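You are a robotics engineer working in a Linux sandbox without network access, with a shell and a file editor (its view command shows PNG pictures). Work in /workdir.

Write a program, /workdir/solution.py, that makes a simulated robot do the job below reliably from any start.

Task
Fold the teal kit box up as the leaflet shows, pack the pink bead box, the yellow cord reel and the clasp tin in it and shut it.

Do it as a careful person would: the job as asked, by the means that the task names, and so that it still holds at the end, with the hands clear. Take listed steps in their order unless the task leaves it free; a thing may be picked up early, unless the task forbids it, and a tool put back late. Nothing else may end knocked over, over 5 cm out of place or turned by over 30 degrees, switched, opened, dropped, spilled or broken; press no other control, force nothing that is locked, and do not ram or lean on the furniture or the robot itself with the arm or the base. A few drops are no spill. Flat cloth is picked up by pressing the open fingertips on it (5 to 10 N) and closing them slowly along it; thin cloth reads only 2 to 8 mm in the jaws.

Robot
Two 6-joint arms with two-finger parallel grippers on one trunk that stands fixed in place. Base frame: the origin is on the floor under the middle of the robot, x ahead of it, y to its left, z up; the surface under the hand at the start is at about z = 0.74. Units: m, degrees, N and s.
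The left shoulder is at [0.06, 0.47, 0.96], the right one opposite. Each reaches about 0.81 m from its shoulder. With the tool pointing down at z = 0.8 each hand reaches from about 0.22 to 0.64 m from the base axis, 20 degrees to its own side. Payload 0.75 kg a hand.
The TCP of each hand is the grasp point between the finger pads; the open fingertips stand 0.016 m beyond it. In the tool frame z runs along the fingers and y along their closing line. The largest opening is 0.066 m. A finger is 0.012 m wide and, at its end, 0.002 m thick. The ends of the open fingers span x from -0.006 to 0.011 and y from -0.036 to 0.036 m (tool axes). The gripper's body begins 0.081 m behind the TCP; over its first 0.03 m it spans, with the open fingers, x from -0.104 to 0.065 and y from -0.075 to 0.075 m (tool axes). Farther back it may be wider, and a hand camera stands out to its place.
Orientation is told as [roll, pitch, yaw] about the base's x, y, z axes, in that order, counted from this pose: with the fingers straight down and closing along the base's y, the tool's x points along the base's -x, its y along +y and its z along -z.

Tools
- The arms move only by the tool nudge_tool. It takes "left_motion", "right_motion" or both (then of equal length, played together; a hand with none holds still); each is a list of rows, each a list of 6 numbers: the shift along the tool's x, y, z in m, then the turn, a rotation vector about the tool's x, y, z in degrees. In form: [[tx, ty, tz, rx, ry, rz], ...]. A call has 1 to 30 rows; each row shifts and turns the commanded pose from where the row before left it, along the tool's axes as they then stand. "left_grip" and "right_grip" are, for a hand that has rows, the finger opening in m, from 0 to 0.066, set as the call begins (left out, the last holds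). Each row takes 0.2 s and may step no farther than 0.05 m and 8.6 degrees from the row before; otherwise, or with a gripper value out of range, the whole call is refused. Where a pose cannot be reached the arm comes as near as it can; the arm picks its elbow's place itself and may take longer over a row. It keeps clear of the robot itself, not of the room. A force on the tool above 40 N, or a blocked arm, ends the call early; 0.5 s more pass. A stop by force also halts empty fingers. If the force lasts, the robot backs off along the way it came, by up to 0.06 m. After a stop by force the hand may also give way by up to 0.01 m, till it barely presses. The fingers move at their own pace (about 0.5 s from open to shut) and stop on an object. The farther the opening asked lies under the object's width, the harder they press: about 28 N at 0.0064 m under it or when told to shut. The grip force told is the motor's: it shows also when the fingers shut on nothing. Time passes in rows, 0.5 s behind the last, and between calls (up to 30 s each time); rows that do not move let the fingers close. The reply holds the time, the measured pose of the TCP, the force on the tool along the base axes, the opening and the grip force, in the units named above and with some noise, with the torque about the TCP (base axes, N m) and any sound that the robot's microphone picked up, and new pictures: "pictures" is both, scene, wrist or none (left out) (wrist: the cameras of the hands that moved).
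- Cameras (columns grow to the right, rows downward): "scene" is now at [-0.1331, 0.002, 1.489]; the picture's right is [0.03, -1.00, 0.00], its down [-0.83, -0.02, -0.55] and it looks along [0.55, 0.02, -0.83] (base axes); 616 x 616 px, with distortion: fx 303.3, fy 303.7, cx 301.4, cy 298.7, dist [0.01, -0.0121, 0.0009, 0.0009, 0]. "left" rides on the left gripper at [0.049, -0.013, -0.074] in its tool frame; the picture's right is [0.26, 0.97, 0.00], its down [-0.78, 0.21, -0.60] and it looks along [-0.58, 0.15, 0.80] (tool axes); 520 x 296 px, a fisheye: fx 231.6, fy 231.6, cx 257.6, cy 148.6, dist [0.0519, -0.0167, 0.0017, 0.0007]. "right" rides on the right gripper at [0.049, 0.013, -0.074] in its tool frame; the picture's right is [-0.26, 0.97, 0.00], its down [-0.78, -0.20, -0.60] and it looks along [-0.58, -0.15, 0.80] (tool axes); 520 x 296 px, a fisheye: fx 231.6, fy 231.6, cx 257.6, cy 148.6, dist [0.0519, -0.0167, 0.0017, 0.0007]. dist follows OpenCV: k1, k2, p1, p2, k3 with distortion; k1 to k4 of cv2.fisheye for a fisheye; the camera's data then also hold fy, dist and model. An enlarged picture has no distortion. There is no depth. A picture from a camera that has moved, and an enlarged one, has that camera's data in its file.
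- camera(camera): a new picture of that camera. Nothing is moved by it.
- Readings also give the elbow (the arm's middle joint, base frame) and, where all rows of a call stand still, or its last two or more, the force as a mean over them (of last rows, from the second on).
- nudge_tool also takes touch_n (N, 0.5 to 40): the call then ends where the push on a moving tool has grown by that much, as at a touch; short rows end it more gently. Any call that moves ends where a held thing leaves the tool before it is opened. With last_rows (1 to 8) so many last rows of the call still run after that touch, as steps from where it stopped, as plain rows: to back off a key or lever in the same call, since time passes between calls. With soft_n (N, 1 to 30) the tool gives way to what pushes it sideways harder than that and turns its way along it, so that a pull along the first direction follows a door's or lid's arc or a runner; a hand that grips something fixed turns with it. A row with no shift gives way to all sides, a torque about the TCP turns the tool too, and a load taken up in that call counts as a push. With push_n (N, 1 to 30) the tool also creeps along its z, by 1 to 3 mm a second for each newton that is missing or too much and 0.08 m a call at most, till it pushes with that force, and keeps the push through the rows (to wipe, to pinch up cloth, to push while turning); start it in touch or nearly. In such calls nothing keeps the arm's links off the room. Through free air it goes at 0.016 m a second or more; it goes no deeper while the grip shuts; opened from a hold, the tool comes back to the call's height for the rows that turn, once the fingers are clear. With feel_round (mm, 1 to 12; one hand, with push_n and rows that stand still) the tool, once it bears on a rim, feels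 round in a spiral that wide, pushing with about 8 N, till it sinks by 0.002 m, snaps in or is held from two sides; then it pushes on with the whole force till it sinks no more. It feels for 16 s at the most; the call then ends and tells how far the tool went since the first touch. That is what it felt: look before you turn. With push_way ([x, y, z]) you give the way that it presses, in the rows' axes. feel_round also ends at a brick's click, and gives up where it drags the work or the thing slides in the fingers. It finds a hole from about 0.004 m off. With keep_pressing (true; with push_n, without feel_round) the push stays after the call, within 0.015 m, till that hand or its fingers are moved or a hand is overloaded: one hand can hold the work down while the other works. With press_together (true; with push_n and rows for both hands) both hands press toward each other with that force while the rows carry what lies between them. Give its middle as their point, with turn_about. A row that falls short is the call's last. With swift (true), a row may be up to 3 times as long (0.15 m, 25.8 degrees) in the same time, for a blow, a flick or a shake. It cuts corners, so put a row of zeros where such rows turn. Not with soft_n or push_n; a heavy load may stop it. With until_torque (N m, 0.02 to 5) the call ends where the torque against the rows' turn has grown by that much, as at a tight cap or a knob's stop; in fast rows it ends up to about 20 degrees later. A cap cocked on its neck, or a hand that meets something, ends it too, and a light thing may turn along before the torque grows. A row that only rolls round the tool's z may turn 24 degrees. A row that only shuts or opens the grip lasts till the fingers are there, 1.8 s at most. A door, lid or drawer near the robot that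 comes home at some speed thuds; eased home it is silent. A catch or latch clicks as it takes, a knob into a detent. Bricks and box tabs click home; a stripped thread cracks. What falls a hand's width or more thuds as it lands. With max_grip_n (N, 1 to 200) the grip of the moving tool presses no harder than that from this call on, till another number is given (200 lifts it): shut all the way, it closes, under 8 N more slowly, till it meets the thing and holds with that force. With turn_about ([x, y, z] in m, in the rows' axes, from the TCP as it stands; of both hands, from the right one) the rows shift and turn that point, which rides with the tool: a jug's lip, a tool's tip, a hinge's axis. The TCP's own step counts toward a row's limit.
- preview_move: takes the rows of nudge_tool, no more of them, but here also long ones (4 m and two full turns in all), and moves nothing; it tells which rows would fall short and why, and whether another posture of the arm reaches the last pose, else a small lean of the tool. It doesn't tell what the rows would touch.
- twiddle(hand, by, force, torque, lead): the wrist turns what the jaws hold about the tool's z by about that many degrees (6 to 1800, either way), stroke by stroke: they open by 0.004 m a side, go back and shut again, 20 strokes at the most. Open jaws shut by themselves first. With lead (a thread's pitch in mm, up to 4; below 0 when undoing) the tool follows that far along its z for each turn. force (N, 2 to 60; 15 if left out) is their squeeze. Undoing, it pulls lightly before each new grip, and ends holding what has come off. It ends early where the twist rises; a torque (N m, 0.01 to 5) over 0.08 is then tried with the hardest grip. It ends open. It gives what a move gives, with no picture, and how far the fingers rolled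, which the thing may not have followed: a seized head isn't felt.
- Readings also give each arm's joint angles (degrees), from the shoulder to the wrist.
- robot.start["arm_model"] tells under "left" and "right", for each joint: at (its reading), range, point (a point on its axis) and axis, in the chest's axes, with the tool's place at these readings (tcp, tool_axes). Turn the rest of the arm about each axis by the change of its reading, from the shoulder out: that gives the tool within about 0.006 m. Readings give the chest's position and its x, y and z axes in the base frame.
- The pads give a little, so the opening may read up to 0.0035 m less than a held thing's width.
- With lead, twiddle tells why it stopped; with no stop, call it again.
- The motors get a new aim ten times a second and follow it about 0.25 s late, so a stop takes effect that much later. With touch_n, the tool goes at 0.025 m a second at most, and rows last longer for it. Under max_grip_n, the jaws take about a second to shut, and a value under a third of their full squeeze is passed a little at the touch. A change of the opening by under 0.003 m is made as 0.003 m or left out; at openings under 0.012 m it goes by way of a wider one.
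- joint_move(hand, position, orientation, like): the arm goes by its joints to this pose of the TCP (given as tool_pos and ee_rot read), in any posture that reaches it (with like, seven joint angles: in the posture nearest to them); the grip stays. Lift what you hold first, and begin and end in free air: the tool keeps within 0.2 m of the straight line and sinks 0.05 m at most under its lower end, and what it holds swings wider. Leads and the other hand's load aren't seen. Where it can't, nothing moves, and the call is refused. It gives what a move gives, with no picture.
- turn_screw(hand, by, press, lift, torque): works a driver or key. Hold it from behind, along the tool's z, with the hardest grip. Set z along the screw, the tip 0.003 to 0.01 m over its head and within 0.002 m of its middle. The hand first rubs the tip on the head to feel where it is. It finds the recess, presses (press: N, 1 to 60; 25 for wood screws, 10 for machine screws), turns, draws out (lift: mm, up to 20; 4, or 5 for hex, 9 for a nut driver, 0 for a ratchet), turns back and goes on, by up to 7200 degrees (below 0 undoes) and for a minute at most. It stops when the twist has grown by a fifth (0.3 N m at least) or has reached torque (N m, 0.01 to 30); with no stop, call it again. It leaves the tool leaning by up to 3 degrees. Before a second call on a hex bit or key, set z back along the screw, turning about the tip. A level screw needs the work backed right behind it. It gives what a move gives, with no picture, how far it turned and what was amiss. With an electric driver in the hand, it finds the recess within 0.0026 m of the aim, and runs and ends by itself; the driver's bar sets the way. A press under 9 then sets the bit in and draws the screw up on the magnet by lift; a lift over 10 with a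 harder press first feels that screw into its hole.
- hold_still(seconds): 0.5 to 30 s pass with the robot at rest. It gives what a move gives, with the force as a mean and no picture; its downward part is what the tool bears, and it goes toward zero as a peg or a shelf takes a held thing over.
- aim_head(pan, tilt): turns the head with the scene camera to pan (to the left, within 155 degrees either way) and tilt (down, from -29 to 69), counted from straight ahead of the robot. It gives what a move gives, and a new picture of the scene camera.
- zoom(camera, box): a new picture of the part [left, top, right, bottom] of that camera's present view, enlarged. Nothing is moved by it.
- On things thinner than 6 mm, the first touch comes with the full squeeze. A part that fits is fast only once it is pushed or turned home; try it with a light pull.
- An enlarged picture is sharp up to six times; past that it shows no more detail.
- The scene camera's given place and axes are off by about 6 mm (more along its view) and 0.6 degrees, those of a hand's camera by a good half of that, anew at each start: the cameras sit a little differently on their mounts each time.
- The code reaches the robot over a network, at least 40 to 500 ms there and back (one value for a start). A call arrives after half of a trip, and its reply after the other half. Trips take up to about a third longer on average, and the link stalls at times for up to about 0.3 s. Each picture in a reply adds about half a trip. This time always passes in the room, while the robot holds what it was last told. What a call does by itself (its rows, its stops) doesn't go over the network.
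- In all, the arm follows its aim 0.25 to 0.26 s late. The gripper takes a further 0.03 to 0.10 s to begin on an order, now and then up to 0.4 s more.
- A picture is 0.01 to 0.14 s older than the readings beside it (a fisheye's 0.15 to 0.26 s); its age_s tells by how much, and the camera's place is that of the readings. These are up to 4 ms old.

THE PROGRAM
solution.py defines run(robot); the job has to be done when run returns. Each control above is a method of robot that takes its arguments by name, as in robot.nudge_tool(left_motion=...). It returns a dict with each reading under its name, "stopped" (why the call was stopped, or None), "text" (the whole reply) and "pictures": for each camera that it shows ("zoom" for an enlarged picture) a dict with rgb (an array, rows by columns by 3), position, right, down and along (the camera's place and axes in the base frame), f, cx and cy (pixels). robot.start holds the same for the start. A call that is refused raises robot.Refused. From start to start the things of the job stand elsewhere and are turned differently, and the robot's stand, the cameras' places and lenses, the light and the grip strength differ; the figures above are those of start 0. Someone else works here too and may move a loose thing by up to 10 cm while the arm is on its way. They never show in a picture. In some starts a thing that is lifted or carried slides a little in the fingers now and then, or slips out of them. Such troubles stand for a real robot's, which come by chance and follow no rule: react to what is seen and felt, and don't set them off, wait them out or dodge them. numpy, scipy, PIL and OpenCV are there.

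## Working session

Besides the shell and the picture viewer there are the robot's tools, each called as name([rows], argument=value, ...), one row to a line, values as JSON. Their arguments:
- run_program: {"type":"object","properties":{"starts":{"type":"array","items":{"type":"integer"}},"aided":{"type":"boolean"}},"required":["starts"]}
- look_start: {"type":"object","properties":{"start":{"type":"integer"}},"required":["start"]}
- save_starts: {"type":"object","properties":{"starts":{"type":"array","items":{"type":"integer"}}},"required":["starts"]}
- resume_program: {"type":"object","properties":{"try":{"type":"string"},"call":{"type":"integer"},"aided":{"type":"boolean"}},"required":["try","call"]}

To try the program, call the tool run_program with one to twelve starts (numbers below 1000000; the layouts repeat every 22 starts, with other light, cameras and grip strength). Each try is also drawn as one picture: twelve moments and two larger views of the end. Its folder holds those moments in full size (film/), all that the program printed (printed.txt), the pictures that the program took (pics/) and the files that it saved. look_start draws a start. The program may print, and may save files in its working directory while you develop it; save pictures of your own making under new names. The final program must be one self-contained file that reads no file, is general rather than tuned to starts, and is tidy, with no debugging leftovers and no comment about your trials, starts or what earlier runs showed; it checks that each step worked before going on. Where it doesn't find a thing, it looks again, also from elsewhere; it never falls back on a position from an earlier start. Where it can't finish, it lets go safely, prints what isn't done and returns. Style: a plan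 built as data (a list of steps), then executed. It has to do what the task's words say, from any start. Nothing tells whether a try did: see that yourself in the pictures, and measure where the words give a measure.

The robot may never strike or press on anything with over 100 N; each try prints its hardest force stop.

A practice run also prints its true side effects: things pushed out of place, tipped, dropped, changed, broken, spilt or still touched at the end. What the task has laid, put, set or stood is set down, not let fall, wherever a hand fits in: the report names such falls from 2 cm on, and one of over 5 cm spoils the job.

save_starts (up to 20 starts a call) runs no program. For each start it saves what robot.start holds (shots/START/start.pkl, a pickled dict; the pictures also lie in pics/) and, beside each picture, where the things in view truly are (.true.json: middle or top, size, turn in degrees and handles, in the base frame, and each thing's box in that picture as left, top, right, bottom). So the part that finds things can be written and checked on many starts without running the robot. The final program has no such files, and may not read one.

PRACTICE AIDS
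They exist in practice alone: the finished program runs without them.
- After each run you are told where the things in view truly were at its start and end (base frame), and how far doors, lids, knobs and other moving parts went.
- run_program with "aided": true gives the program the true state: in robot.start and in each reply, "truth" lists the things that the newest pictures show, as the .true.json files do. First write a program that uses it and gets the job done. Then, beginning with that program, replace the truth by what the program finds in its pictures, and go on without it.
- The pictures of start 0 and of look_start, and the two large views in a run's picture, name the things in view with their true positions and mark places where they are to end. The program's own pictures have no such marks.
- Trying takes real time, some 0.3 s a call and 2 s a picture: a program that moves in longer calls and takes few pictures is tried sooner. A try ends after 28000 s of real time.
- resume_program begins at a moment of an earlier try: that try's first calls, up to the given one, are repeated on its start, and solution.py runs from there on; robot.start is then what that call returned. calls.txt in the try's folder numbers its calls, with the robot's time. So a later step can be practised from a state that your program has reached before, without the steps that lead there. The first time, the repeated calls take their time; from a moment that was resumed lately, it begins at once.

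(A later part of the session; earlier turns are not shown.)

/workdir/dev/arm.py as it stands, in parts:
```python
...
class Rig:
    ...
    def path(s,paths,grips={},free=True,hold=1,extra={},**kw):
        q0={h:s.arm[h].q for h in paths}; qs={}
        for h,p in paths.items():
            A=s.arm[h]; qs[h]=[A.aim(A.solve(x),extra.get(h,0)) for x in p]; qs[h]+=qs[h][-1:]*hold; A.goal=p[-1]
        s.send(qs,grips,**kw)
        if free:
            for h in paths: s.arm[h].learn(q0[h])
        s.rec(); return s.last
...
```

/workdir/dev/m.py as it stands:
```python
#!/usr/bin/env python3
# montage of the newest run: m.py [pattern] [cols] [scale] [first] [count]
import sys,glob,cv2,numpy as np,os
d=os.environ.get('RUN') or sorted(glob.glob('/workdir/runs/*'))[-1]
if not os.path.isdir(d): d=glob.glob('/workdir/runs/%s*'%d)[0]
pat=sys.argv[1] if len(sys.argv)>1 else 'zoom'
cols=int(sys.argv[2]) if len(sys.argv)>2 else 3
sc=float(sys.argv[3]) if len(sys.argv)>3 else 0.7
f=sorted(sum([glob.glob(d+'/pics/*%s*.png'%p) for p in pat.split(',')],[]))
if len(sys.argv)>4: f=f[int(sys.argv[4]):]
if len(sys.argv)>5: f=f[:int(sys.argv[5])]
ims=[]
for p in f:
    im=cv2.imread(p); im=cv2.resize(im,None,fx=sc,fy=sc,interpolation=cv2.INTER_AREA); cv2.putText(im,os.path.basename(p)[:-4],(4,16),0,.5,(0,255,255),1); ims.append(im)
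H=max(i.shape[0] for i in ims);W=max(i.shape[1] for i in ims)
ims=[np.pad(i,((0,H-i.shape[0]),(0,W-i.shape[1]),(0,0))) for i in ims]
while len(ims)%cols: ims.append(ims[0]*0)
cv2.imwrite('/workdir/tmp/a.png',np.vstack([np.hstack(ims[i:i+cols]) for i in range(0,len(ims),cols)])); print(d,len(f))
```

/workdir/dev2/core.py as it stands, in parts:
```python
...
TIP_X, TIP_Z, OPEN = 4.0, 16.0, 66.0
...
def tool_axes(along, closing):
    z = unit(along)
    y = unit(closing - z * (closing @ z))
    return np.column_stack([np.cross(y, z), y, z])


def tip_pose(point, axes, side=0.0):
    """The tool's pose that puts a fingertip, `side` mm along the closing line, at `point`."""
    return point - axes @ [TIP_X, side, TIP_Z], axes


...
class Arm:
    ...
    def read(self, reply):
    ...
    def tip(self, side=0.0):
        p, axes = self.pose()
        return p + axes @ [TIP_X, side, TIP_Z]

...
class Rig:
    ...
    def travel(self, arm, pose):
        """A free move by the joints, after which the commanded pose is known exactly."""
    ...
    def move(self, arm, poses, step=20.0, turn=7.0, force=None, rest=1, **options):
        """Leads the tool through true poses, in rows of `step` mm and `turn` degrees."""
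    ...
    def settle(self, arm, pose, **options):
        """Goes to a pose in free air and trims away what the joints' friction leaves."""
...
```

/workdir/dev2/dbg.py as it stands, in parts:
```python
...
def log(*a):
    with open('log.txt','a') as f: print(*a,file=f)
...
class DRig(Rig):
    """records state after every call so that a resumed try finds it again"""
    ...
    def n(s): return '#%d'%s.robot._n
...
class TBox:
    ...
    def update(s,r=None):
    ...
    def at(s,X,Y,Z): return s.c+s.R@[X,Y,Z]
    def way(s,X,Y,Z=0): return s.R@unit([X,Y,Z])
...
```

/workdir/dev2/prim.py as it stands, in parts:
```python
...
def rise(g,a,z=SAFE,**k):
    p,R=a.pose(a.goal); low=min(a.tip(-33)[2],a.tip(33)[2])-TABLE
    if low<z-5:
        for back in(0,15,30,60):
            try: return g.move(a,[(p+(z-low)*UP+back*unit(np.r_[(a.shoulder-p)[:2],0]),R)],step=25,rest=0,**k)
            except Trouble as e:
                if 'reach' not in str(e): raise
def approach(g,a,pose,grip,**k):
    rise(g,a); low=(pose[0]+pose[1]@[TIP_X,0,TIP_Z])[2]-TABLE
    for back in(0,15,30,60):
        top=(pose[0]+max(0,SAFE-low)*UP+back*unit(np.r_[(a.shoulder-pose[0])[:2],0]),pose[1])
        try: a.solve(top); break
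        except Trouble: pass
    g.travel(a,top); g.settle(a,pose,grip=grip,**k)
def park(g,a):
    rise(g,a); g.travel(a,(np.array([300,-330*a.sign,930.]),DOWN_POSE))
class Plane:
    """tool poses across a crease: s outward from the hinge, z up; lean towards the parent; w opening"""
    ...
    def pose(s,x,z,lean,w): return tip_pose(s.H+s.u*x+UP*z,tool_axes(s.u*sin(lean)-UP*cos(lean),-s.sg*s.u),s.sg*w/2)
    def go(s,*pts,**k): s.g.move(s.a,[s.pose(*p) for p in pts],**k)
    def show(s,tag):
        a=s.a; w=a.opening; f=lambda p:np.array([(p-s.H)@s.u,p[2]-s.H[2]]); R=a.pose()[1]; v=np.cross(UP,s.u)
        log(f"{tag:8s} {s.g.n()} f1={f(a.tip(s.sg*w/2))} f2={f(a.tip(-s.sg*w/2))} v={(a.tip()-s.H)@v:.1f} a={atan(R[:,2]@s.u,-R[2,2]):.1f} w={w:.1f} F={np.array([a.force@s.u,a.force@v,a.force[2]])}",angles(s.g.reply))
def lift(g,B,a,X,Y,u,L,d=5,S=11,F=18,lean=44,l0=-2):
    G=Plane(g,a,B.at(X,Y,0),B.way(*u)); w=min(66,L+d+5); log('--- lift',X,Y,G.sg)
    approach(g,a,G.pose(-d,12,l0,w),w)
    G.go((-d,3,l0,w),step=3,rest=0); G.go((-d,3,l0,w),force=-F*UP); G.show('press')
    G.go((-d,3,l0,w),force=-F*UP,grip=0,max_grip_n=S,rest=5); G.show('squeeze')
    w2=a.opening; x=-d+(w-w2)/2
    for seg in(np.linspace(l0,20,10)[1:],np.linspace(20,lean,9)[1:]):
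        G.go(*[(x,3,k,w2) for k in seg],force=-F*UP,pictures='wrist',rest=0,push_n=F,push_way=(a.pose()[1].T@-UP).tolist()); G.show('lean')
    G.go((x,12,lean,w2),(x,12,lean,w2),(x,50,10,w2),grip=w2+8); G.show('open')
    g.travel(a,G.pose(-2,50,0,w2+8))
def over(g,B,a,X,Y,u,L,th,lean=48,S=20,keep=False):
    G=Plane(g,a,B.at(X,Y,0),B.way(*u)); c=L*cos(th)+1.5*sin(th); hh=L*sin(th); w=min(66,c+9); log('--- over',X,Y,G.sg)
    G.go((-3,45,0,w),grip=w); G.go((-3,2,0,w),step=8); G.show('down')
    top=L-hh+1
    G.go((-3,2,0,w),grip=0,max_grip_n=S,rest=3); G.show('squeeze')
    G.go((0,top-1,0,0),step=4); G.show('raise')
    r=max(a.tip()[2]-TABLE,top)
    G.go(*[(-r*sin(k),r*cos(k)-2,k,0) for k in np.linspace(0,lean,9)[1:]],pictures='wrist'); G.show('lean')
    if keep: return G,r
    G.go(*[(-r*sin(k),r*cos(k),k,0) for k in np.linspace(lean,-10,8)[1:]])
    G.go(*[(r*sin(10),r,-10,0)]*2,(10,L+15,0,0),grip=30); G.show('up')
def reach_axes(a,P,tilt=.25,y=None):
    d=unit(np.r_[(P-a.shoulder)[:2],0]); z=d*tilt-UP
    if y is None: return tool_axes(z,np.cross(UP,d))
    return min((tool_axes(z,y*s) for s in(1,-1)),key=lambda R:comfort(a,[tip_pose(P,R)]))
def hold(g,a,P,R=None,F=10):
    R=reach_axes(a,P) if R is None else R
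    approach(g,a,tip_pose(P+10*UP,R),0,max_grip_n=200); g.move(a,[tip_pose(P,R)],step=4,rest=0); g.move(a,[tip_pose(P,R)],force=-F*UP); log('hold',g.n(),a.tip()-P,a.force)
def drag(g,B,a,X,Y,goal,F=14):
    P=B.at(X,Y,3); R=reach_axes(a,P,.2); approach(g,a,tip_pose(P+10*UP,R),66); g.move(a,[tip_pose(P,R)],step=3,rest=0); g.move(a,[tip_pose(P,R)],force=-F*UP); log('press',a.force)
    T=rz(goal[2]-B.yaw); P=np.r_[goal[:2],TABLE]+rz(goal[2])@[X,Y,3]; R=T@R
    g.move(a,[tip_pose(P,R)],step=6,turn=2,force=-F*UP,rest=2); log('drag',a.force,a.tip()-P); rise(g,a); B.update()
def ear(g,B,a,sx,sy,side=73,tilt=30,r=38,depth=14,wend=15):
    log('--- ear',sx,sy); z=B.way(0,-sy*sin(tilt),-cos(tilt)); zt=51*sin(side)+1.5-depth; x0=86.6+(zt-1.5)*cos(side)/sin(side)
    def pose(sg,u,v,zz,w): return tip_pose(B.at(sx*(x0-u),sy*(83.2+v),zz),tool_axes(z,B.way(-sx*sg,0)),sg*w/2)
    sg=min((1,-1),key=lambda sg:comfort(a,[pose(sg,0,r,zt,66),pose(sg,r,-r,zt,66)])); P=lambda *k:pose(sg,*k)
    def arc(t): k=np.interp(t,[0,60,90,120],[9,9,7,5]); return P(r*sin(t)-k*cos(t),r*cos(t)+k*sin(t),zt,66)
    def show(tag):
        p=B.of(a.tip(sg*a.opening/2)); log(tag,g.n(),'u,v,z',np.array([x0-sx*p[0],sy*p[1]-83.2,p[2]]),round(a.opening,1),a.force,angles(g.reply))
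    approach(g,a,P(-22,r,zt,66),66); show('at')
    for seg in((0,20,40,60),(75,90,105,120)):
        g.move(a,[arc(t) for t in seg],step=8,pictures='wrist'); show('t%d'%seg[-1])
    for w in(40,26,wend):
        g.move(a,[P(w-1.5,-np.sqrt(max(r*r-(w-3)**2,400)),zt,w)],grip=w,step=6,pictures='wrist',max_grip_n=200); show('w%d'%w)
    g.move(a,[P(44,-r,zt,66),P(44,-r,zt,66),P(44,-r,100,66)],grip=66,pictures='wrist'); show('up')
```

```bash
cd /workdir
python3 - <<'EOF'
s=open('/workdir/dev2/prim.py').read()
a=s.index("def lift("); b=s.index("def over(")
s=s[:a]+'''def lift(g,B,a,X,Y,u,L,d=5,S=10,F=18,lean=44,l0=-2):
    G=Plane(g,a,B.at(X,Y,0),B.way(*u)); w=min(66,L+d+5); log('--- lift',X,Y,G.sg)
    approach(g,a,G.pose(-d,12,l0,w),w)
    G.go((-d,3,l0,w),step=3,rest=0); G.go((-d,3,l0,w),force=-F*UP,rest=0); G.show('press')
    w2=L+d-2; x=-d+(w-w2)/4
    G.go(*[(-d,3,l0,w)]*4,*[(x,3,k,w2) for k in np.linspace(l0,lean,10)[1:]],force=-F*UP,grip=0,max_grip_n=S,pictures='wrist',rest=0,push_n=F,push_way=(G.pose(0,0,15,0)[1].T@-UP).tolist()); G.show('lean')
    G.go((x,12,lean,w2),(x,12,lean,w2),(x,50,10,w2),grip=66); G.show('open')
def sweep(g,B,a,X,Y,u,L,th,end,o=12,pre=1,w=62):
    G=Plane(g,a,B.at(X,Y,0),B.way(*u),(0,)); log('--- sweep',X,Y,G.sg)
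    def pt(t,pre=pre):
        if t<83: z=max(2,1.5+L*sin(t)-1.5*cos(t)-o); return (L*cos(t)+1.5*sin(t)-.12*o-pre,z,0,-w)
        r=L-o; return (r*cos(t)+1.5*sin(t)+.8*(t>100),1.5+r*sin(t)-1.5*cos(t),0,-w)
    approach(g,a,G.pose(*pt(th,-5)),w); G.show('at')
    G.go(*[pt(t) for t in np.arange(th,60,5)],step=4); G.show('60')
    G.go(*[pt(t) for t in np.linspace(65,end,12)],step=8,pictures='wrist'); G.show('end')
    G.go(*[pt(t,-6) for t in np.linspace(end,70,6)[1:]],(22,75,0,-w),step=14,rest=0); G.show('up')
'''+s[b:]
s+='''
def chain(p1,ps,rho,off=1.5):
    """point on the outer face of the inner wall (s outward from the front hinge, z)"""
    d=lambda t:np.array([cos(t),sin(t)])
    return np.array([0,1.5])+52.9*d(p1)+6.8*d(p1+ps/2)+rho*d(p1+ps)+off*d(p1+ps-90)
'''
open('/workdir/dev2/prim.py','w').write(s)
EOF
cat > solution.py <<'EOF'
import sys; sys.path.insert(0,'/workdir/dev2')
from prim import *
def run(robot):
    g=DRig(robot); B=TBox(g)
    lift(g,B,g.L,0,139.5,(0,1),57.7,d=4); B.update()
    for sx in(1,-1): lift(g,B,g.L,sx*86.6,30,(sx,0),53.2); B.update()
    park(g,g.L); P=B.at(0,-110,3); hold(g,g.R,P,reach_axes(g.R,P,.5),14); B.update()
    for sx in(1,-1): sweep(g,B,g.L,sx*86.6,30,(sx,0),53.2,17,156); B.update()
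    for sx in(1,-1): ear(g,B,g.L,sx,1,side=85)
    park(g,g.R); P=B.at(0,125,3); hold(g,g.L,P,reach_axes(g.L,P,.5),14); B.update()
    for sx in(1,-1): ear(g,B,g.R,sx,-1,side=83)
    B.update()
EOF
python3 - <<'EOF'
s=open('/workdir/dev2/prim.py').read()
s=s.replace("approach(g,a,P(-22,r,zt,66),66); show('at')","approach(g,a,P(-22,r,zt,66),66)")
s=s.replace("""    for seg in((0,20,40,60),(75,90,105,120)):
        g.move(a,[arc(t) for t in seg],step=8,pictures='wrist'); show('t%d'%seg[-1])
    for w in(40,26,wend):
        g.move(a,[P(w-1.5,-np.sqrt(max(r*r-(w-3)**2,400)),zt,w)],grip=w,step=6,pictures='wrist',max_grip_n=200); show('w%d'%w)""","""    g.move(a,[arc(t) for t in (0,20,40,60,75,90,105,120)],step=8,pictures='wrist',rest=0); show('t120')
    for w in(40,26,wend):
        g.move(a,[P(w-1.5,-np.sqrt(max(r*r-(w-3)**2,400)),zt,w)],grip=w,step=6,pictures='wrist' if w==wend else 'none',max_grip_n=200)
    show('w%d'%w)""")
open('/workdir/dev2/prim.py','w').write(s)
EOF
```

```text
(no output)
```

resume_program(try="025_start8", call=138, aided=true)

```text
start 8: the program crashed; ended at 401 s after 73 calls; force stops 0; side effects: none; picture: runs/028_start8/film.png
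truly, at the start (base frame, m): teal kit box middle [0.446, 0.062, 0.741], turned 180.0 degrees; pink bead box middle [0.488, 0.357, 0.75], turned -105.0 degrees; teal kit box inside top [0.446, 0.06, 0.743], turned 180.0 degrees; yellow cord reel middle [0.666, 0.228, 0.75], turned 134.0 degrees; clasp tin middle [0.611, -0.292, 0.749], turned 34.0 degrees; teal kit box right lid wing middle [0.344, -0.163, 0.741], turned to 0.0 degrees (shut 90.0, open 0.0); teal kit box right back ear middle [0.333, -0.051, 0.741], turned to 0.0 degrees (shut 90.0, open 0.0); teal kit box lid middle [0.446, -0.16, 0.741], turned to 0.0 degrees (shut 90.0, open 0.0); teal kit box back wall middle [0.446, -0.052, 0.741], turned to -0.0 degrees (shut 90.0, open 0.0); teal kit box right front ear middle [0.333, 0.174, 0.741], turned to -0.0 degrees (shut 90.0, open 0.0); teal kit box wall top middle [0.446, 0.205, 0.741], turned to -0.0 degrees (shut 90.0, open 0.0); teal kit box inner wall middle [0.446, 0.234, 0.741], turned to -0.0 degrees (shut 90.0, open 0.0); teal kit box front wall middle [0.446, 0.175, 0.741], turned to -0.0 degrees (shut 90.0, open 0.0); teal kit box lid flap middle [0.446, -0.263, 0.741], turned to 0.0 degrees (shut 90.0, open 0.0); teal kit box right side middle [0.333, 0.062, 0.741], turned to -0.0 degrees (shut 90.0, open 0.0); teal kit box left lid wing middle [0.549, -0.163, 0.741], turned to 0.0 degrees (shut 90.0, open 0.0)
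truly, at the end (base frame, m): teal kit box middle [0.389, 0.076, 0.742], turned 179.0 degrees; pink bead box middle [0.488, 0.357, 0.75], turned -105.0 degrees; teal kit box inside top [0.389, 0.075, 0.743], turned 179.0 degrees; yellow cord reel middle [0.666, 0.228, 0.75], turned 134.0 degrees; clasp tin middle [0.611, -0.292, 0.749], turned 34.0 degrees; teal kit box inner wall middle [0.391, 0.248, 0.749], turned to 14.9 degrees (shut 90.0, open 0.0); teal kit box front wall middle [0.39, 0.19, 0.742], turned to -0.1 degrees (shut 90.0, open 0.0); teal kit box wall top middle [0.391, 0.219, 0.742], turned to 1.2 degrees (shut 90.0, open 0.0); teal kit box right front ear middle [0.293, 0.19, 0.766], turned to 1.1 degrees (shut 90.0, open 0.0); teal kit box left front ear middle [0.496, 0.188, 0.76], turned to 1.1 degrees (shut 90.0, open 0.0); teal kit box right side middle [0.291, 0.077, 0.766], turned to 64.5 degrees (shut 90.0, open 0.0); teal kit box left side middle [0.495, 0.075, 0.76], turned to 43.2 degrees (shut 90.0, open 0.0); teal kit box lid flap middle [0.386, -0.248, 0.741], turned to -0.0 degrees (shut 90.0, open 0.0); teal kit box right lid wing middle [0.285, -0.147, 0.742], turned to 0.0 degrees (shut 90.0, open 0.0); teal kit box back wall middle [0.388, -0.037, 0.741], turned to 0.0 degrees (shut 90.0, open 0.0); teal kit box lid middle [0.387, -0.145, 0.741], turned to 0.0 degrees (shut 90.0, open 0.0)
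truly, parts that move: teal kit box right lid wing turns from 90 (shut) to 0 (open) degrees: 0 at the start, 0 to 0 on the way, 0 at the end; teal kit box right back ear turns from 90 (shut) to 0 (open) degrees: 0 at the start, 0 to 0.2 on the way, 0.1 at the end; teal kit box lid turns from 90 (shut) to 0 (open) degrees: 0 at the start, -0.1 to 0 on the way, 0 at the end; teal kit box back wall turns from 90 (shut) to 0 (open) degrees: -0 at the start, -0 to 4.5 on the way, 0 at the end; teal kit box right front ear turns from 90 (shut) to 0 (open) degrees: -0 at the start, -1.9 to 1.2 on the way, 1.1 at the end; teal kit box wall top turns from 90 (shut) to 0 (open) degrees: -0 at the start, -0 to 12.8 on the way, 1.2 at the end; teal kit box inner wall turns from 90 (shut) to 0 (open) degrees: -0 at the start, -0 to 39.5 on the way, 14.9 at the end; teal kit box front wall turns from 90 (shut) to 0 (open) degrees: -0 at the start, -0.2 to 0.5 on the way, -0.1 at the end
Traceback (most recent call last):
  File "solution.py", line 10, in run
    park(g,g.R); P=B.at(0,125,3); hold(g,g.L,P,reach_axes(g.L,P,.5),14); B.update()
                                  ~~~~^^^^^^^^^^^^^^^^^^^^^^^^^^^^^^^^^
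  File "/workdir/dev2/prim.py", line 67, in hold
    approach(g,a,tip_pose(P+10*UP,R),0,max_grip_n=200); g.move(a,[tip_pose(P,R)],step=4,rest=0); g.move(a,[tip_pose(P,R)],force=-F*UP); log('hold',g.n(),a.tip()-P,a.force)
    ~~~~~~~~^^^^^^^^^^^^^^^^^^^^^^^^^^^^^^^^^^^^^^^^^^
  File "/workdir/dev2/prim.py", line 20, in approach
    g.travel(a,top); g.settle(a,pose,grip=grip,**k)
                     ~~~~~~~~^^^^^^^^^^^^^^^^^^^^^^
  File "/workdir/dev2/core.py", line 241, in settle
    self.move(arm, [pose], **options)
    ~~~~~~~~~^^^^^^^^^^^^^^^^^^^^^^^^
  File "/workdir/dev2/core.py", line 228, in move
    joints = [arm.solve(pose) for pose in path[1:]]
              ~~~~~~~~~^^^^^^
  File "/workdir/dev2/core.py", line 147, in solve
    raise Trouble(f"a pose lies beyond the {self.name} arm's joint limits {q.round()}")
core.Trouble: a pose lies beyond the left arm's joint limits [ 38.  25. 123.   5.   6.  -4.]
```

```bash
cd /workdir; dev/l | cut -c1-200; tail -3 runs/028*/printed.txt
```

```text
resumed /workdir/runs/027_start8/st.pkl
box #2 [399.4  85.6] -3.0 5 
--- lift 0 139.5 -1
press    #8 f1=[-2.2  0.6] f2=[63.8 -1.6] v=2.0 a=-2.0 w=66.0 F=[ 0.4 -3.  16.5] 
lean     #9 f1=[-0.1  4. ] f2=[40.6 41.6] v=2.3 a=42.6 w=55.4 F=[10.5  5.7 20.3] iw=39.5 wt=12.8
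open     #10 f1=[-4.8 47.7] f2=[60.1 59.4] v=0.1 a=10.3 w=66.0 F=[-1.9 -3.2 -1. ] iw=15
box #11 [400.1  83.6] -3.0 7 iw=15
--- lift 86.6 30 -1
press    #18 f1=[-7.8  0.9] f2=[55.1 -1.6] v=0.7 a=-2.3 w=63.0 F=[ 4.6 -2.7 21.8] iw=15
    > stopped in row 13 (left hand): the held thing left the tool; the commanded pose is now the measured one
lean     #20 f1=[14.   7.2] f2=[14.   7.2] v=3.2 a=42.3 w=0.0 F=[-1.5  1.6  1.6] iw=14.9 ls=14.6
open     #21 f1=[ 1.6 59.9] f2=[66.1 73.1] v=-3.3 a=11.6 w=65.8 F=[-5.6  4.2  0.6] iw=14.9 ls=14.7
box #22 [386.8  79.6] -1.5 5 iw=14.9 ls=14.7
--- lift -86.6 30 1
press    #28 f1=[-7.7  1. ] f2=[55.8 -1.4] v=-0.7 a=-2.2 w=63.5 F=[-2.9  0.7 11.8] iw=14.9 ls=14.7
lean     #29 f1=[0.7 1. ] f2=[32.  29.3] v=-3.0 a=42.1 w=42.2 F=[ 5.4 -0.2  9.1] iw=14.9 ls=14.8 rs=14.8
open     #30 f1=[-6.9 47.7] f2=[58.  59.3] v=-1.1 a=10.2 w=65.9 F=[-0.6  3.1 -1.7] iw=14.9 ls=14.8 rs=14.8
box #31 [393.8  77.8] -2.6 5 iw=14.9 ls=14.8 rs=14.8
hold #37 [-0.5  0.7  2.2] [ 1.5  1.2 10.3]
box #38 [394.   78.5] -2.6 7 iw=14.9 ls=14.8 rs=14.8
--- sweep 86.6 30 -1
at       #42 f1=[-7.1  4.4] f2=[54.8  4.6] v=-0.8 a=0.2 w=61.9 F=[-0.7  1.4 -1.7] iw=14.9 ls=14.8 rs=14.8
60       #43 f1=[-29.2  31.3] f2=[33.4 31.9] v=4.7 a=0.5 w=62.6 F=[ 9.  -3.8 -2.6] bw=3.1 iw=14.9 ls=42.5 rs=14.8
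end      #44 f1=[-73.6  36.5] f2=[-11.4  39. ] v=8.9 a=2.5 w=62.5 F=[14.6  7.1 14.6] ls=84.4 rs=14.8
up       #45 f1=[-39.5  73. ] f2=[22.4 73.1] v=1.0 a=0.1 w=61.9 F=[-0.5 -0.8 -1.6] ls=43.3 rs=14.8
box #46 [377.1  81.6] 3.6 6 ls=43.3 rs=14.8
--- sweep -86.6 30 1
at       #49 f1=[-6.   3.8] f2=[55.9  4. ] v=0.3 a=0.1 w=61.9 F=[-0.6  0.8  2. ] ls=43.3 rs=14.8
60       #50 f1=[-28.3  28.6] f2=[34.3 29.5] v=-1.7 a=0.9 w=62.6 F=[ 4.5 -1.9 -3.4] bw=4.5 ls=43.3 rs=33.7
end      #51 f1=[-96.5  24.5] f2=[-34.2  24.6] v=3.4 a=0.1 w=62.3 F=[ 3.3 -2.2  7.3] ls=43.2 rs=125.2
up       #52 f1=[-40.4  73.4] f2=[21.5 73.5] v=-1.0 a=0.1 w=61.9 F=[ 0.2  0.2 -2.3] ls=43.1 rs=64.6
box #53 [392.2  77.6] -1.2 6 ls=43.1 rs=64.6
--- ear 1 1
t120 #58 u,v,z [ 32.8 -11.7  37.9] 66.0 [-1.7  3.7  2.1] iw=14.9 ls=43.7 rs=64.5
w15 #61 u,v,z [ 10.7 -33.5  37.3] 15.5 [-1.2  2.9  1. ] iw=14.9 ls=74.9 rs=64.4
up #62 u,v,z [ 44.3 -38.3  97.7] 66.0 [ 0.   0.8 -1.9] ls=43.4 rs=64.4
--- ear -1 1
t120 #66 u,v,z [ 34.5 -14.1  37.8] 66.0 [-1.6  2.1  1.1] iw=14.9 ls=43.4 rs=62.8
w15 #69 u,v,z [ 10.6 -35.6  36.7] 14.9 [ 0.4 -0.9 -2.3] iw=14.9 ls=43.4 rs=89.2
up #70 u,v,z [ 43.8 -37.5  98.4] 66.0 [-0.5 -0.1 -2.6] ls=43.3 rs=64.6
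  File "/workdir/dev2/core.py", line 147, in solve
    raise Trouble(f"a pose lies beyond the {self.name} arm's joint limits {q.round()}")
core.Trouble: a pose lies beyond the left arm's joint limits [ 38.  25. 123.   5.   6.  -4.]
```

```bash
cd /workdir; ls runs/028_start8/pics/*.png | xargs -n1 basename | tr '\n' ' '; python3 dev/m.py left 3 0.8 0 6
```

```text
173_scene.png 180_left.png 183_scene.png 191_left.png 193_left.png 195_scene.png 202_left.png 205_scene.png 212_scene.png 218_left.png 221_scene.png 226_left.png 228_scene.png 233_left.png 236_left.png 237_left.png 242_left.png 245_left.png 246_left.png /workdir/runs/028_start8 6
```

View /workdir/tmp/a.png

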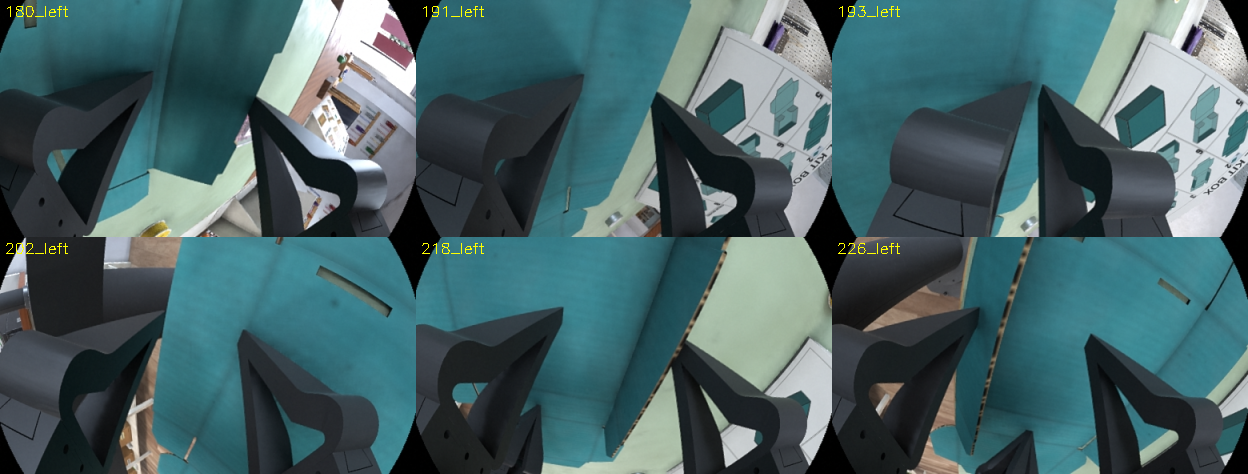

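```bash
cd /workdir
sed -n 179,183p runs/028_start8/calls.txt | tr '\n' ';'
cat >> dev2/dbg.py <<'EOF'
def zoom(g,p,half=50):
    c=g.robot.camera(camera='scene')['pictures']['scene']; d=np.array(p)/1000-c['position']; u=c['cx']+c['f']*(d@c['right'])/(d@c['along']); v=c['cy']+c['f']*(d@c['down'])/(d@c['along'])
    return g.robot.zoom(camera='scene',box=[int(u-half),int(v-half),int(u+half),int(v+half)])
EOF
cat > solution.py <<'EOF'
import sys; sys.path.insert(0,'/workdir/dev2')
from prim import *
def run(robot):
    g=DRig(robot); B=TBox(g); a=g.L
    zoom(g,B.at(0,0,90),75); log(g.L.force,g.R.force,g.R.tip(),g.L.tip())
    rise(g,a); B.update(); th=B.ang['ls']
    G=Plane(g,a,B.at(86.6,50,0),B.way(1,0),(0,))
    for s in(40,):
        approach(g,a,G.pose(s-8,55,0,0),0)
        for z in(45,35,30,25,20,15,10,15,20,25,30,40):
            G.go((s-8,z,0,0),step=3,rest=3,pictures='wrist'); G.show('z%d'%z)
    rise(g,a); B.update()
EOF
```

```text
179 325.4 s nudge_tool;180 330.1 s nudge_tool;181 333.6 s nudge_tool;182 336.6 s nudge_tool;183 337.0 s camera;
```

resume_program(try="028_start8", call=181, aided=true)

```text
start 8: the program ran to its end; ended at 374 s after 23 calls; force stops 0; side effects: kb box back is still touched; picture: runs/029_start8/film.png
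truly, at the start (base frame, m): teal kit box middle [0.446, 0.062, 0.741], turned 180.0 degrees; pink bead box middle [0.488, 0.357, 0.75], turned -105.0 degrees; teal kit box inside top [0.446, 0.06, 0.743], turned 180.0 degrees; yellow cord reel middle [0.666, 0.228, 0.75], turned 134.0 degrees; clasp tin middle [0.611, -0.292, 0.749], turned 34.0 degrees; teal kit box right lid wing middle [0.344, -0.163, 0.741], turned to 0.0 degrees (shut 90.0, open 0.0); teal kit box right back ear middle [0.333, -0.051, 0.741], turned to 0.0 degrees (shut 90.0, open 0.0); teal kit box lid middle [0.446, -0.16, 0.741], turned to 0.0 degrees (shut 90.0, open 0.0); teal kit box back wall middle [0.446, -0.052, 0.741], turned to -0.0 degrees (shut 90.0, open 0.0); teal kit box right front ear middle [0.333, 0.174, 0.741], turned to -0.0 degrees (shut 90.0, open 0.0); teal kit box wall top middle [0.446, 0.205, 0.741], turned to -0.0 degrees (shut 90.0, open 0.0); teal kit box inner wall middle [0.446, 0.234, 0.741], turned to -0.0 degrees (shut 90.0, open 0.0); teal kit box front wall middle [0.446, 0.175, 0.741], turned to -0.0 degrees (shut 90.0, open 0.0); teal kit box lid flap middle [0.446, -0.263, 0.741], turned to 0.0 degrees (shut 90.0, open 0.0); teal kit box right side middle [0.333, 0.062, 0.741], turned to -0.0 degrees (shut 90.0, open 0.0); teal kit box left lid wing middle [0.549, -0.163, 0.741], turned to 0.0 degrees (shut 90.0, open 0.0)
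truly, at the end (base frame, m): teal kit box middle [0.368, 0.082, 0.741], turned -173.0 degrees; pink bead box middle [0.488, 0.357, 0.75], turned -105.0 degrees; teal kit box inside top [0.368, 0.081, 0.743], turned -173.0 degrees; yellow cord reel middle [0.666, 0.228, 0.75], turned 134.0 degrees; clasp tin middle [0.611, -0.292, 0.749], turned 34.0 degrees; teal kit box back wall middle [0.382, -0.03, 0.741], turned to 0.0 degrees (shut 90.0, open 0.0); teal kit box lid middle [0.395, -0.137, 0.742], turned to 0.0 degrees (shut 90.0, open 0.0); teal kit box left back ear middle [0.489, -0.016, 0.757], turned to 0.3 degrees (shut 90.0, open 0.0); teal kit box right back ear middle [0.27, -0.044, 0.748], turned to 0.1 degrees (shut 90.0, open 0.0); teal kit box left side middle [0.475, 0.096, 0.757], turned to 34.8 degrees (shut 90.0, open 0.0); teal kit box left front ear middle [0.461, 0.207, 0.757], turned to 0.1 degrees (shut 90.0, open 0.0); teal kit box right lid wing middle [0.294, -0.154, 0.742], turned to 0.0 degrees (shut 90.0, open 0.0); teal kit box left lid wing middle [0.498, -0.128, 0.742], turned to 1.1 degrees (shut 90.0, open 0.0); teal kit box right side middle [0.256, 0.068, 0.748], turned to 14.8 degrees (shut 90.0, open 0.0); teal kit box front wall middle [0.353, 0.195, 0.742], turned to 0.1 degrees (shut 90.0, open 0.0); teal kit box wall top middle [0.349, 0.224, 0.742], turned to 1.2 degrees (shut 90.0, open 0.0)
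truly, parts that move: teal kit box right lid wing turns from 90 (shut) to 0 (open) degrees: 0 at the start, 0 to 0 on the way, 0 at the end; teal kit box right back ear turns from 90 (shut) to 0 (open) degrees: 0 at the start, 0 to 0.2 on the way, 0.1 at the end; teal kit box lid turns from 90 (shut) to 0 (open) degrees: 0 at the start, -0.1 to 0.1 on the way, 0 at the end; teal kit box back wall turns from 90 (shut) to 0 (open) degrees: -0 at the start, -0 to 3.1 on the way, 0 at the end; teal kit box right front ear turns from 90 (shut) to 0 (open) degrees: -0 at the start, -0 to -0 on the way, 0 at the end; teal kit box wall top turns from 90 (shut) to 0 (open) degrees: -0 at the start, -0 to 12.8 on the way, 1.2 at the end; teal kit box inner wall turns from 90 (shut) to 0 (open) degrees: -0 at the start, -0 to 39.5 on the way, 14.9 at the end; teal kit box front wall turns from 90 (shut) to 0 (open) degrees: -0 at the start, -0.2 to 0.5 on the way, 0.1 at the end
```

```bash
cd /workdir; dev/l | cut -c1-200; python3 dev/m.py zoom 1 1.2
```

```text
resumed /workdir/runs/028_start8/st.pkl
box #2 [378.4  81.4] 3.0 6 ls=84.4 rs=14.8
[13.1  5.5 16. ] [-4.5 -1.4 12.2] [383.7 -28.5 744.8] [439.9 115.6 777.6]
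box #6 [367.   82.1] 7.3 6 ls=45.9 rs=14.8
z45      #11 f1=[31.6 46.5] f2=[31.6 46.5] v=-1.2 a=0.2 w=0.0 F=[-0.3 -1.3  1.4] ls=45.9 rs=14.8
z35      #12 f1=[31.4 36.1] f2=[31.4 36.1] v=-0.9 a=0.2 w=0.0 F=[ 1.3 -1.   1.4] ls=45.9 rs=14.8
z30      #13 f1=[31.5 31.1] f2=[31.5 31.1] v=-1.1 a=0.2 w=0.0 F=[ 1.1 -0.3  1.1] ls=43.3 rs=14.8
z25      #14 f1=[31.5 26.3] f2=[31.5 26.3] v=-1.2 a=0.2 w=0.0 F=[ 0.8 -0.4  1.1] ls=38.6 rs=14.8
z20      #15 f1=[31.4 21.2] f2=[31.4 21.2] v=-1.1 a=0.3 w=0.0 F=[ 0.9 -0.4  2.8] ls=32.6 rs=14.8
z15      #16 f1=[31.7 17.6] f2=[31.7 17.6] v=-1.5 a=0.3 w=0.0 F=[0.3 0.2 3.2] ls=27.5 rs=14.8
z10      #17 f1=[32.3 13.5] f2=[32.3 13.5] v=-1.9 a=0.5 w=0.0 F=[ 0.6 -0.2  4. ] ls=21.2 rs=14.8
z15      #18 f1=[30.6 14.6] f2=[30.6 14.6] v=-0.8 a=0.1 w=0.0 F=[ 2.1 -2.5 -1.2] ls=24.2 rs=14.8
z20      #19 f1=[31.  19.3] f2=[31.  19.3] v=-1.5 a=0.2 w=0.0 F=[-0.2  0.1 -1.9] ls=30.6 rs=14.8
z25      #20 f1=[31.6 25. ] f2=[31.6 25. ] v=-2.3 a=0.4 w=0.0 F=[ 0.9 -1.4 -2.4] ls=34.8 rs=14.8
z30      #21 f1=[31.5 30. ] f2=[31.5 30. ] v=-2.1 a=0.4 w=0.0 F=[ 0.2 -0.5 -3.2] ls=34.8 rs=14.8
z40      #22 f1=[31.3 40.4] f2=[31.3 40.4] v=-1.7 a=0.4 w=0.0 F=[ 1.1 -1.8 -2.4] ls=34.8 rs=14.8
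box #24 [367.6  82.1] 7.2 6 ls=34.8 rs=14.8
/workdir/runs/029_start8 1
```

View /workdir/tmp/a.png

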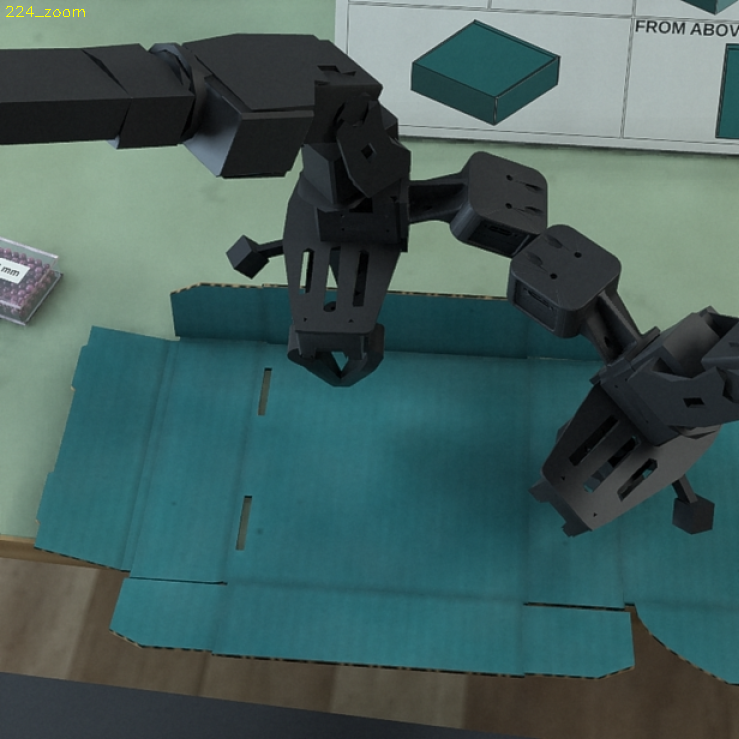

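```bash
cd /workdir
python3 - <<'EOF'
s=open('/workdir/dev2/prim.py').read()
a=s.index("def lift("); b=s.index("def reach_axes(")
s=s[:a]+'''def lift(g,B,a,X,Y,u,L,d=5,S=11,F=19,leans=(30,44)):
    G=Plane(g,a,B.at(X,Y,0),B.way(*u)); w=min(66,L+d+5); log('--- lift',X,Y,G.sg)
    for i,lean in enumerate(leans):
        l0=-2+2*bool(i)
        if i: g.travel(a,G.pose(-d,25,l0,w)); g.settle(a,G.pose(-d,10,l0,w))
        else: approach(g,a,G.pose(-d,12,l0,w),w)
        G.go((-d,3,l0,w),step=3,rest=0); G.go((-d,3,l0,w),force=-F*UP,rest=0); G.show('press')
        w2=L+d-2; x=-d+(w-w2)/4
        G.go(*[(-d,3,l0,w)]*4,*[(x,3,k,w2) for k in np.arange(l0+3.5,lean+1,3.5)],force=-F*UP,grip=0,max_grip_n=S,pictures='wrist',rest=0,push_n=F,push_way=(G.pose(0,0,15,0)[1].T@-UP).tolist()); G.show('lean')
        G.go((x,10,lean,w2),(x,14,lean-6,w2),(-d,30,l0,w),grip=w); G.show('open')
    return G
def over(g,B,a,X,Y,u,L,th,lean=48,S=200,keep=False):
    G=Plane(g,a,B.at(X,Y,0),B.way(*u)); c=L*cos(th)+1.5*sin(th); hh=L*sin(th); w=min(66,c+12); log('--- over',X,Y,G.sg)
    g.travel(a,G.pose(-4,30,0,a.opening)); G.go((-4,30,0,w),grip=w,rest=0); G.go((-4,4,0,w),step=8); G.show('down')
    r=L-hh+2
    for t in(45,65,90):
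        c=L*cos(t); z=L*sin(t)-hh+2; x1=z*cos(t)/sin(t)-1.5; w=max(0,c-x1-2*(t>80))
        G.go((x1,z,0,w),grip=w,max_grip_n=S,step=6); G.show('t%d'%t)
    G.go(*[(-r*sin(k),r*cos(k)+1,k,0) for k in np.linspace(0,lean,9)[1:]],pictures='wrist'); G.show('lean')
    G.go(*[(-r*sin(k),r*cos(k)+1,k,0) for k in np.linspace(lean,-10,8)[1:]],rest=0)
    G.go(*[(r*sin(10),r,-10,0)]*2,(10,L+15,0,0),grip=30,rest=0); G.show('up')
'''+s[b:]
a=s.index("def hold("); b=s.index("def drag(")
s=s[:a]+'''def hold(g,B,a,Y,tilt=25,F=18,w=66,away=False):
    P=B.at(0,Y,3); sy=np.sign(Y); z=B.way(0,-sy*sin(tilt),-cos(tilt)); Rs=[tool_axes(z,B.way(s,0)) for s in(1,-1)]
    R=min(Rs,key=lambda R:(R[:,0]@B.way(0,sy))*(1 if away else -1))
    approach(g,a,tip_pose(P+10*UP,R),w,max_grip_n=200); g.move(a,[tip_pose(P,R)],step=4,rest=0); g.move(a,[tip_pose(P,R)],force=-F*UP); log('hold',g.n(),a.tip()-P,a.force,a.q)
'''+s[b:]
open('/workdir/dev2/prim.py','w').write(s)
EOF
cat > solution.py <<'EOF'
import sys; sys.path.insert(0,'/workdir/dev2')
from prim import *
def run(robot):
    g=DRig(robot); B=TBox(g)
    lift(g,B,g.L,0,139.5,(0,1),57.7,d=4); B.update()
    for sx in(1,-1): lift(g,B,g.L,sx*86.6,30,(sx,0),53.2); B.update(); over(g,B,g.L,sx*86.6,30,(sx,0),53.2,B.ang['ls' if sx>0 else 'rs']); B.update()
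    park(g,g.L); hold(g,B,g.R,-110); B.update()
    for sx in(1,-1): ear(g,B,g.L,sx,1); B.update()
    park(g,g.R); hold(g,B,g.L,120,tilt=15); B.update()
    for sx in(1,-1): ear(g,B,g.R,sx,-1,side=68); B.update()
EOF
```

```text
(no output)
```

resume_program(try="025_start8", call=138, aided=true)

```text
start 8: the program crashed; ended at 491 s after 116 calls; force stops 0; side effects: kb box front is still touched; picture: runs/030_start8/film.png
truly, at the start (base frame, m): teal kit box middle [0.446, 0.062, 0.741], turned 180.0 degrees; pink bead box middle [0.488, 0.357, 0.75], turned -105.0 degrees; teal kit box inside top [0.446, 0.06, 0.743], turned 180.0 degrees; yellow cord reel middle [0.666, 0.228, 0.75], turned 134.0 degrees; clasp tin middle [0.611, -0.292, 0.749], turned 34.0 degrees; teal kit box right lid wing middle [0.344, -0.163, 0.741], turned to 0.0 degrees (shut 90.0, open 0.0); teal kit box right back ear middle [0.333, -0.051, 0.741], turned to 0.0 degrees (shut 90.0, open 0.0); teal kit box lid middle [0.446, -0.16, 0.741], turned to 0.0 degrees (shut 90.0, open 0.0); teal kit box back wall middle [0.446, -0.052, 0.741], turned to -0.0 degrees (shut 90.0, open 0.0); teal kit box right front ear middle [0.333, 0.174, 0.741], turned to -0.0 degrees (shut 90.0, open 0.0); teal kit box wall top middle [0.446, 0.205, 0.741], turned to -0.0 degrees (shut 90.0, open 0.0); teal kit box inner wall middle [0.446, 0.234, 0.741], turned to -0.0 degrees (shut 90.0, open 0.0); teal kit box front wall middle [0.446, 0.175, 0.741], turned to -0.0 degrees (shut 90.0, open 0.0); teal kit box lid flap middle [0.446, -0.263, 0.741], turned to 0.0 degrees (shut 90.0, open 0.0); teal kit box right side middle [0.333, 0.062, 0.741], turned to -0.0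 degrees (shut 90.0, open 0.0); teal kit box left lid wing middle [0.549, -0.163, 0.741], turned to 0.0 degrees (shut 90.0, open 0.0)
truly, at the end (base frame, m): teal kit box middle [0.394, 0.078, 0.742], turned 179.0 degrees; pink bead box middle [0.488, 0.357, 0.75], turned -105.0 degrees; teal kit box inside top [0.394, 0.076, 0.743], turned 179.0 degrees; yellow cord reel middle [0.666, 0.228, 0.75], turned 134.0 degrees; clasp tin middle [0.611, -0.292, 0.749], turned 34.0 degrees; teal kit box front wall middle [0.397, 0.191, 0.741], turned to -0.1 degrees (shut 90.0, open 0.0); teal kit box wall top middle [0.398, 0.221, 0.742], turned to 1.5 degrees (shut 90.0, open 0.0); teal kit box inner wall middle [0.398, 0.25, 0.748], turned to 13.8 degrees (shut 90.0, open 0.0); teal kit box right back ear middle [0.292, -0.032, 0.764], turned to 0.2 degrees (shut 90.0, open 0.0); teal kit box left front ear middle [0.467, 0.16, 0.778], turned to 90.1 degrees (shut 90.0, open 0.0); teal kit box right front ear middle [0.322, 0.164, 0.779], turned to 88.2 degrees (shut 90.0, open 0.0); teal kit box right lid wing middle [0.287, -0.144, 0.742], turned to 0.1 degrees (shut 90.0, open 0.0); teal kit box right side middle [0.295, 0.08, 0.765], turned to 59.8 degrees (shut 90.0, open 0.0); teal kit box left side middle [0.492, 0.076, 0.766], turned to 66.2 degrees (shut 90.0, open 0.0); teal kit box back wall middle [0.392, -0.035, 0.742], turned to -0.1 degrees (shut 90.0, open 0.0); teal kit box lid middle [0.389, -0.143, 0.742], turned to 0.0 degrees (shut 90.0, open 0.0)
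truly, parts that move: teal kit box right lid wing turns from 90 (shut) to 0 (open) degrees: 0 at the start, 0 to 0.1 on the way, 0.1 at the end; teal kit box right back ear turns from 90 (shut) to 0 (open) degrees: 0 at the start, 0 to 0.2 on the way, 0.2 at the end; teal kit box lid turns from 90 (shut) to 0 (open) degrees: 0 at the start, 0 to 0.1 on the way, 0 at the end; teal kit box back wall turns from 90 (shut) to 0 (open) degrees: -0 at the start, -0.9 to 0.9 on the way, -0.1 at the end; teal kit box right front ear turns from 90 (shut) to 0 (open) degrees: -0 at the start, -0.1 to 164.9 on the way, 88.2 at the end; teal kit box wall top turns from 90 (shut) to 0 (open) degrees: -0 at the start, -0 to 15.1 on the way, 1.5 at the end; teal kit box inner wall turns from 90 (shut) to 0 (open) degrees: -0 at the start, -0 to 37.8 on the way, 13.8 at the end; teal kit box front wall turns from 90 (shut) to 0 (open) degrees: -0 at the start, -0.2 to 0.6 on the way, -0.1 at the end
Traceback (most recent call last):
  File "solution.py", line 10, in run
    for sx in(1,-1): ear(g,B,g.R,sx,-1,side=68); B.update()
                     ~~~^^^^^^^^^^^^^^^^^^^^^^^
  File "/workdir/dev2/prim.py", line 74, in ear
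    approach(g,a,P(-22,r,zt,66),66)
    ~~~~~~~~^^^^^^^^^^^^^^^^^^^^^^^
  File "/workdir/dev2/prim.py", line 20, in approach
    g.travel(a,top); g.settle(a,pose,grip=grip,**k)
                     ~~~~~~~~^^^^^^^^^^^^^^^^^^^^^^
  File "/workdir/dev2/core.py", line 241, in settle
    self.move(arm, [pose], **options)
    ~~~~~~~~~^^^^^^^^^^^^^^^^^^^^^^^^
  File "/workdir/dev2/core.py", line 237, in move
    raise Trouble(stop)
core.Trouble: the arm fell short of a pose
```

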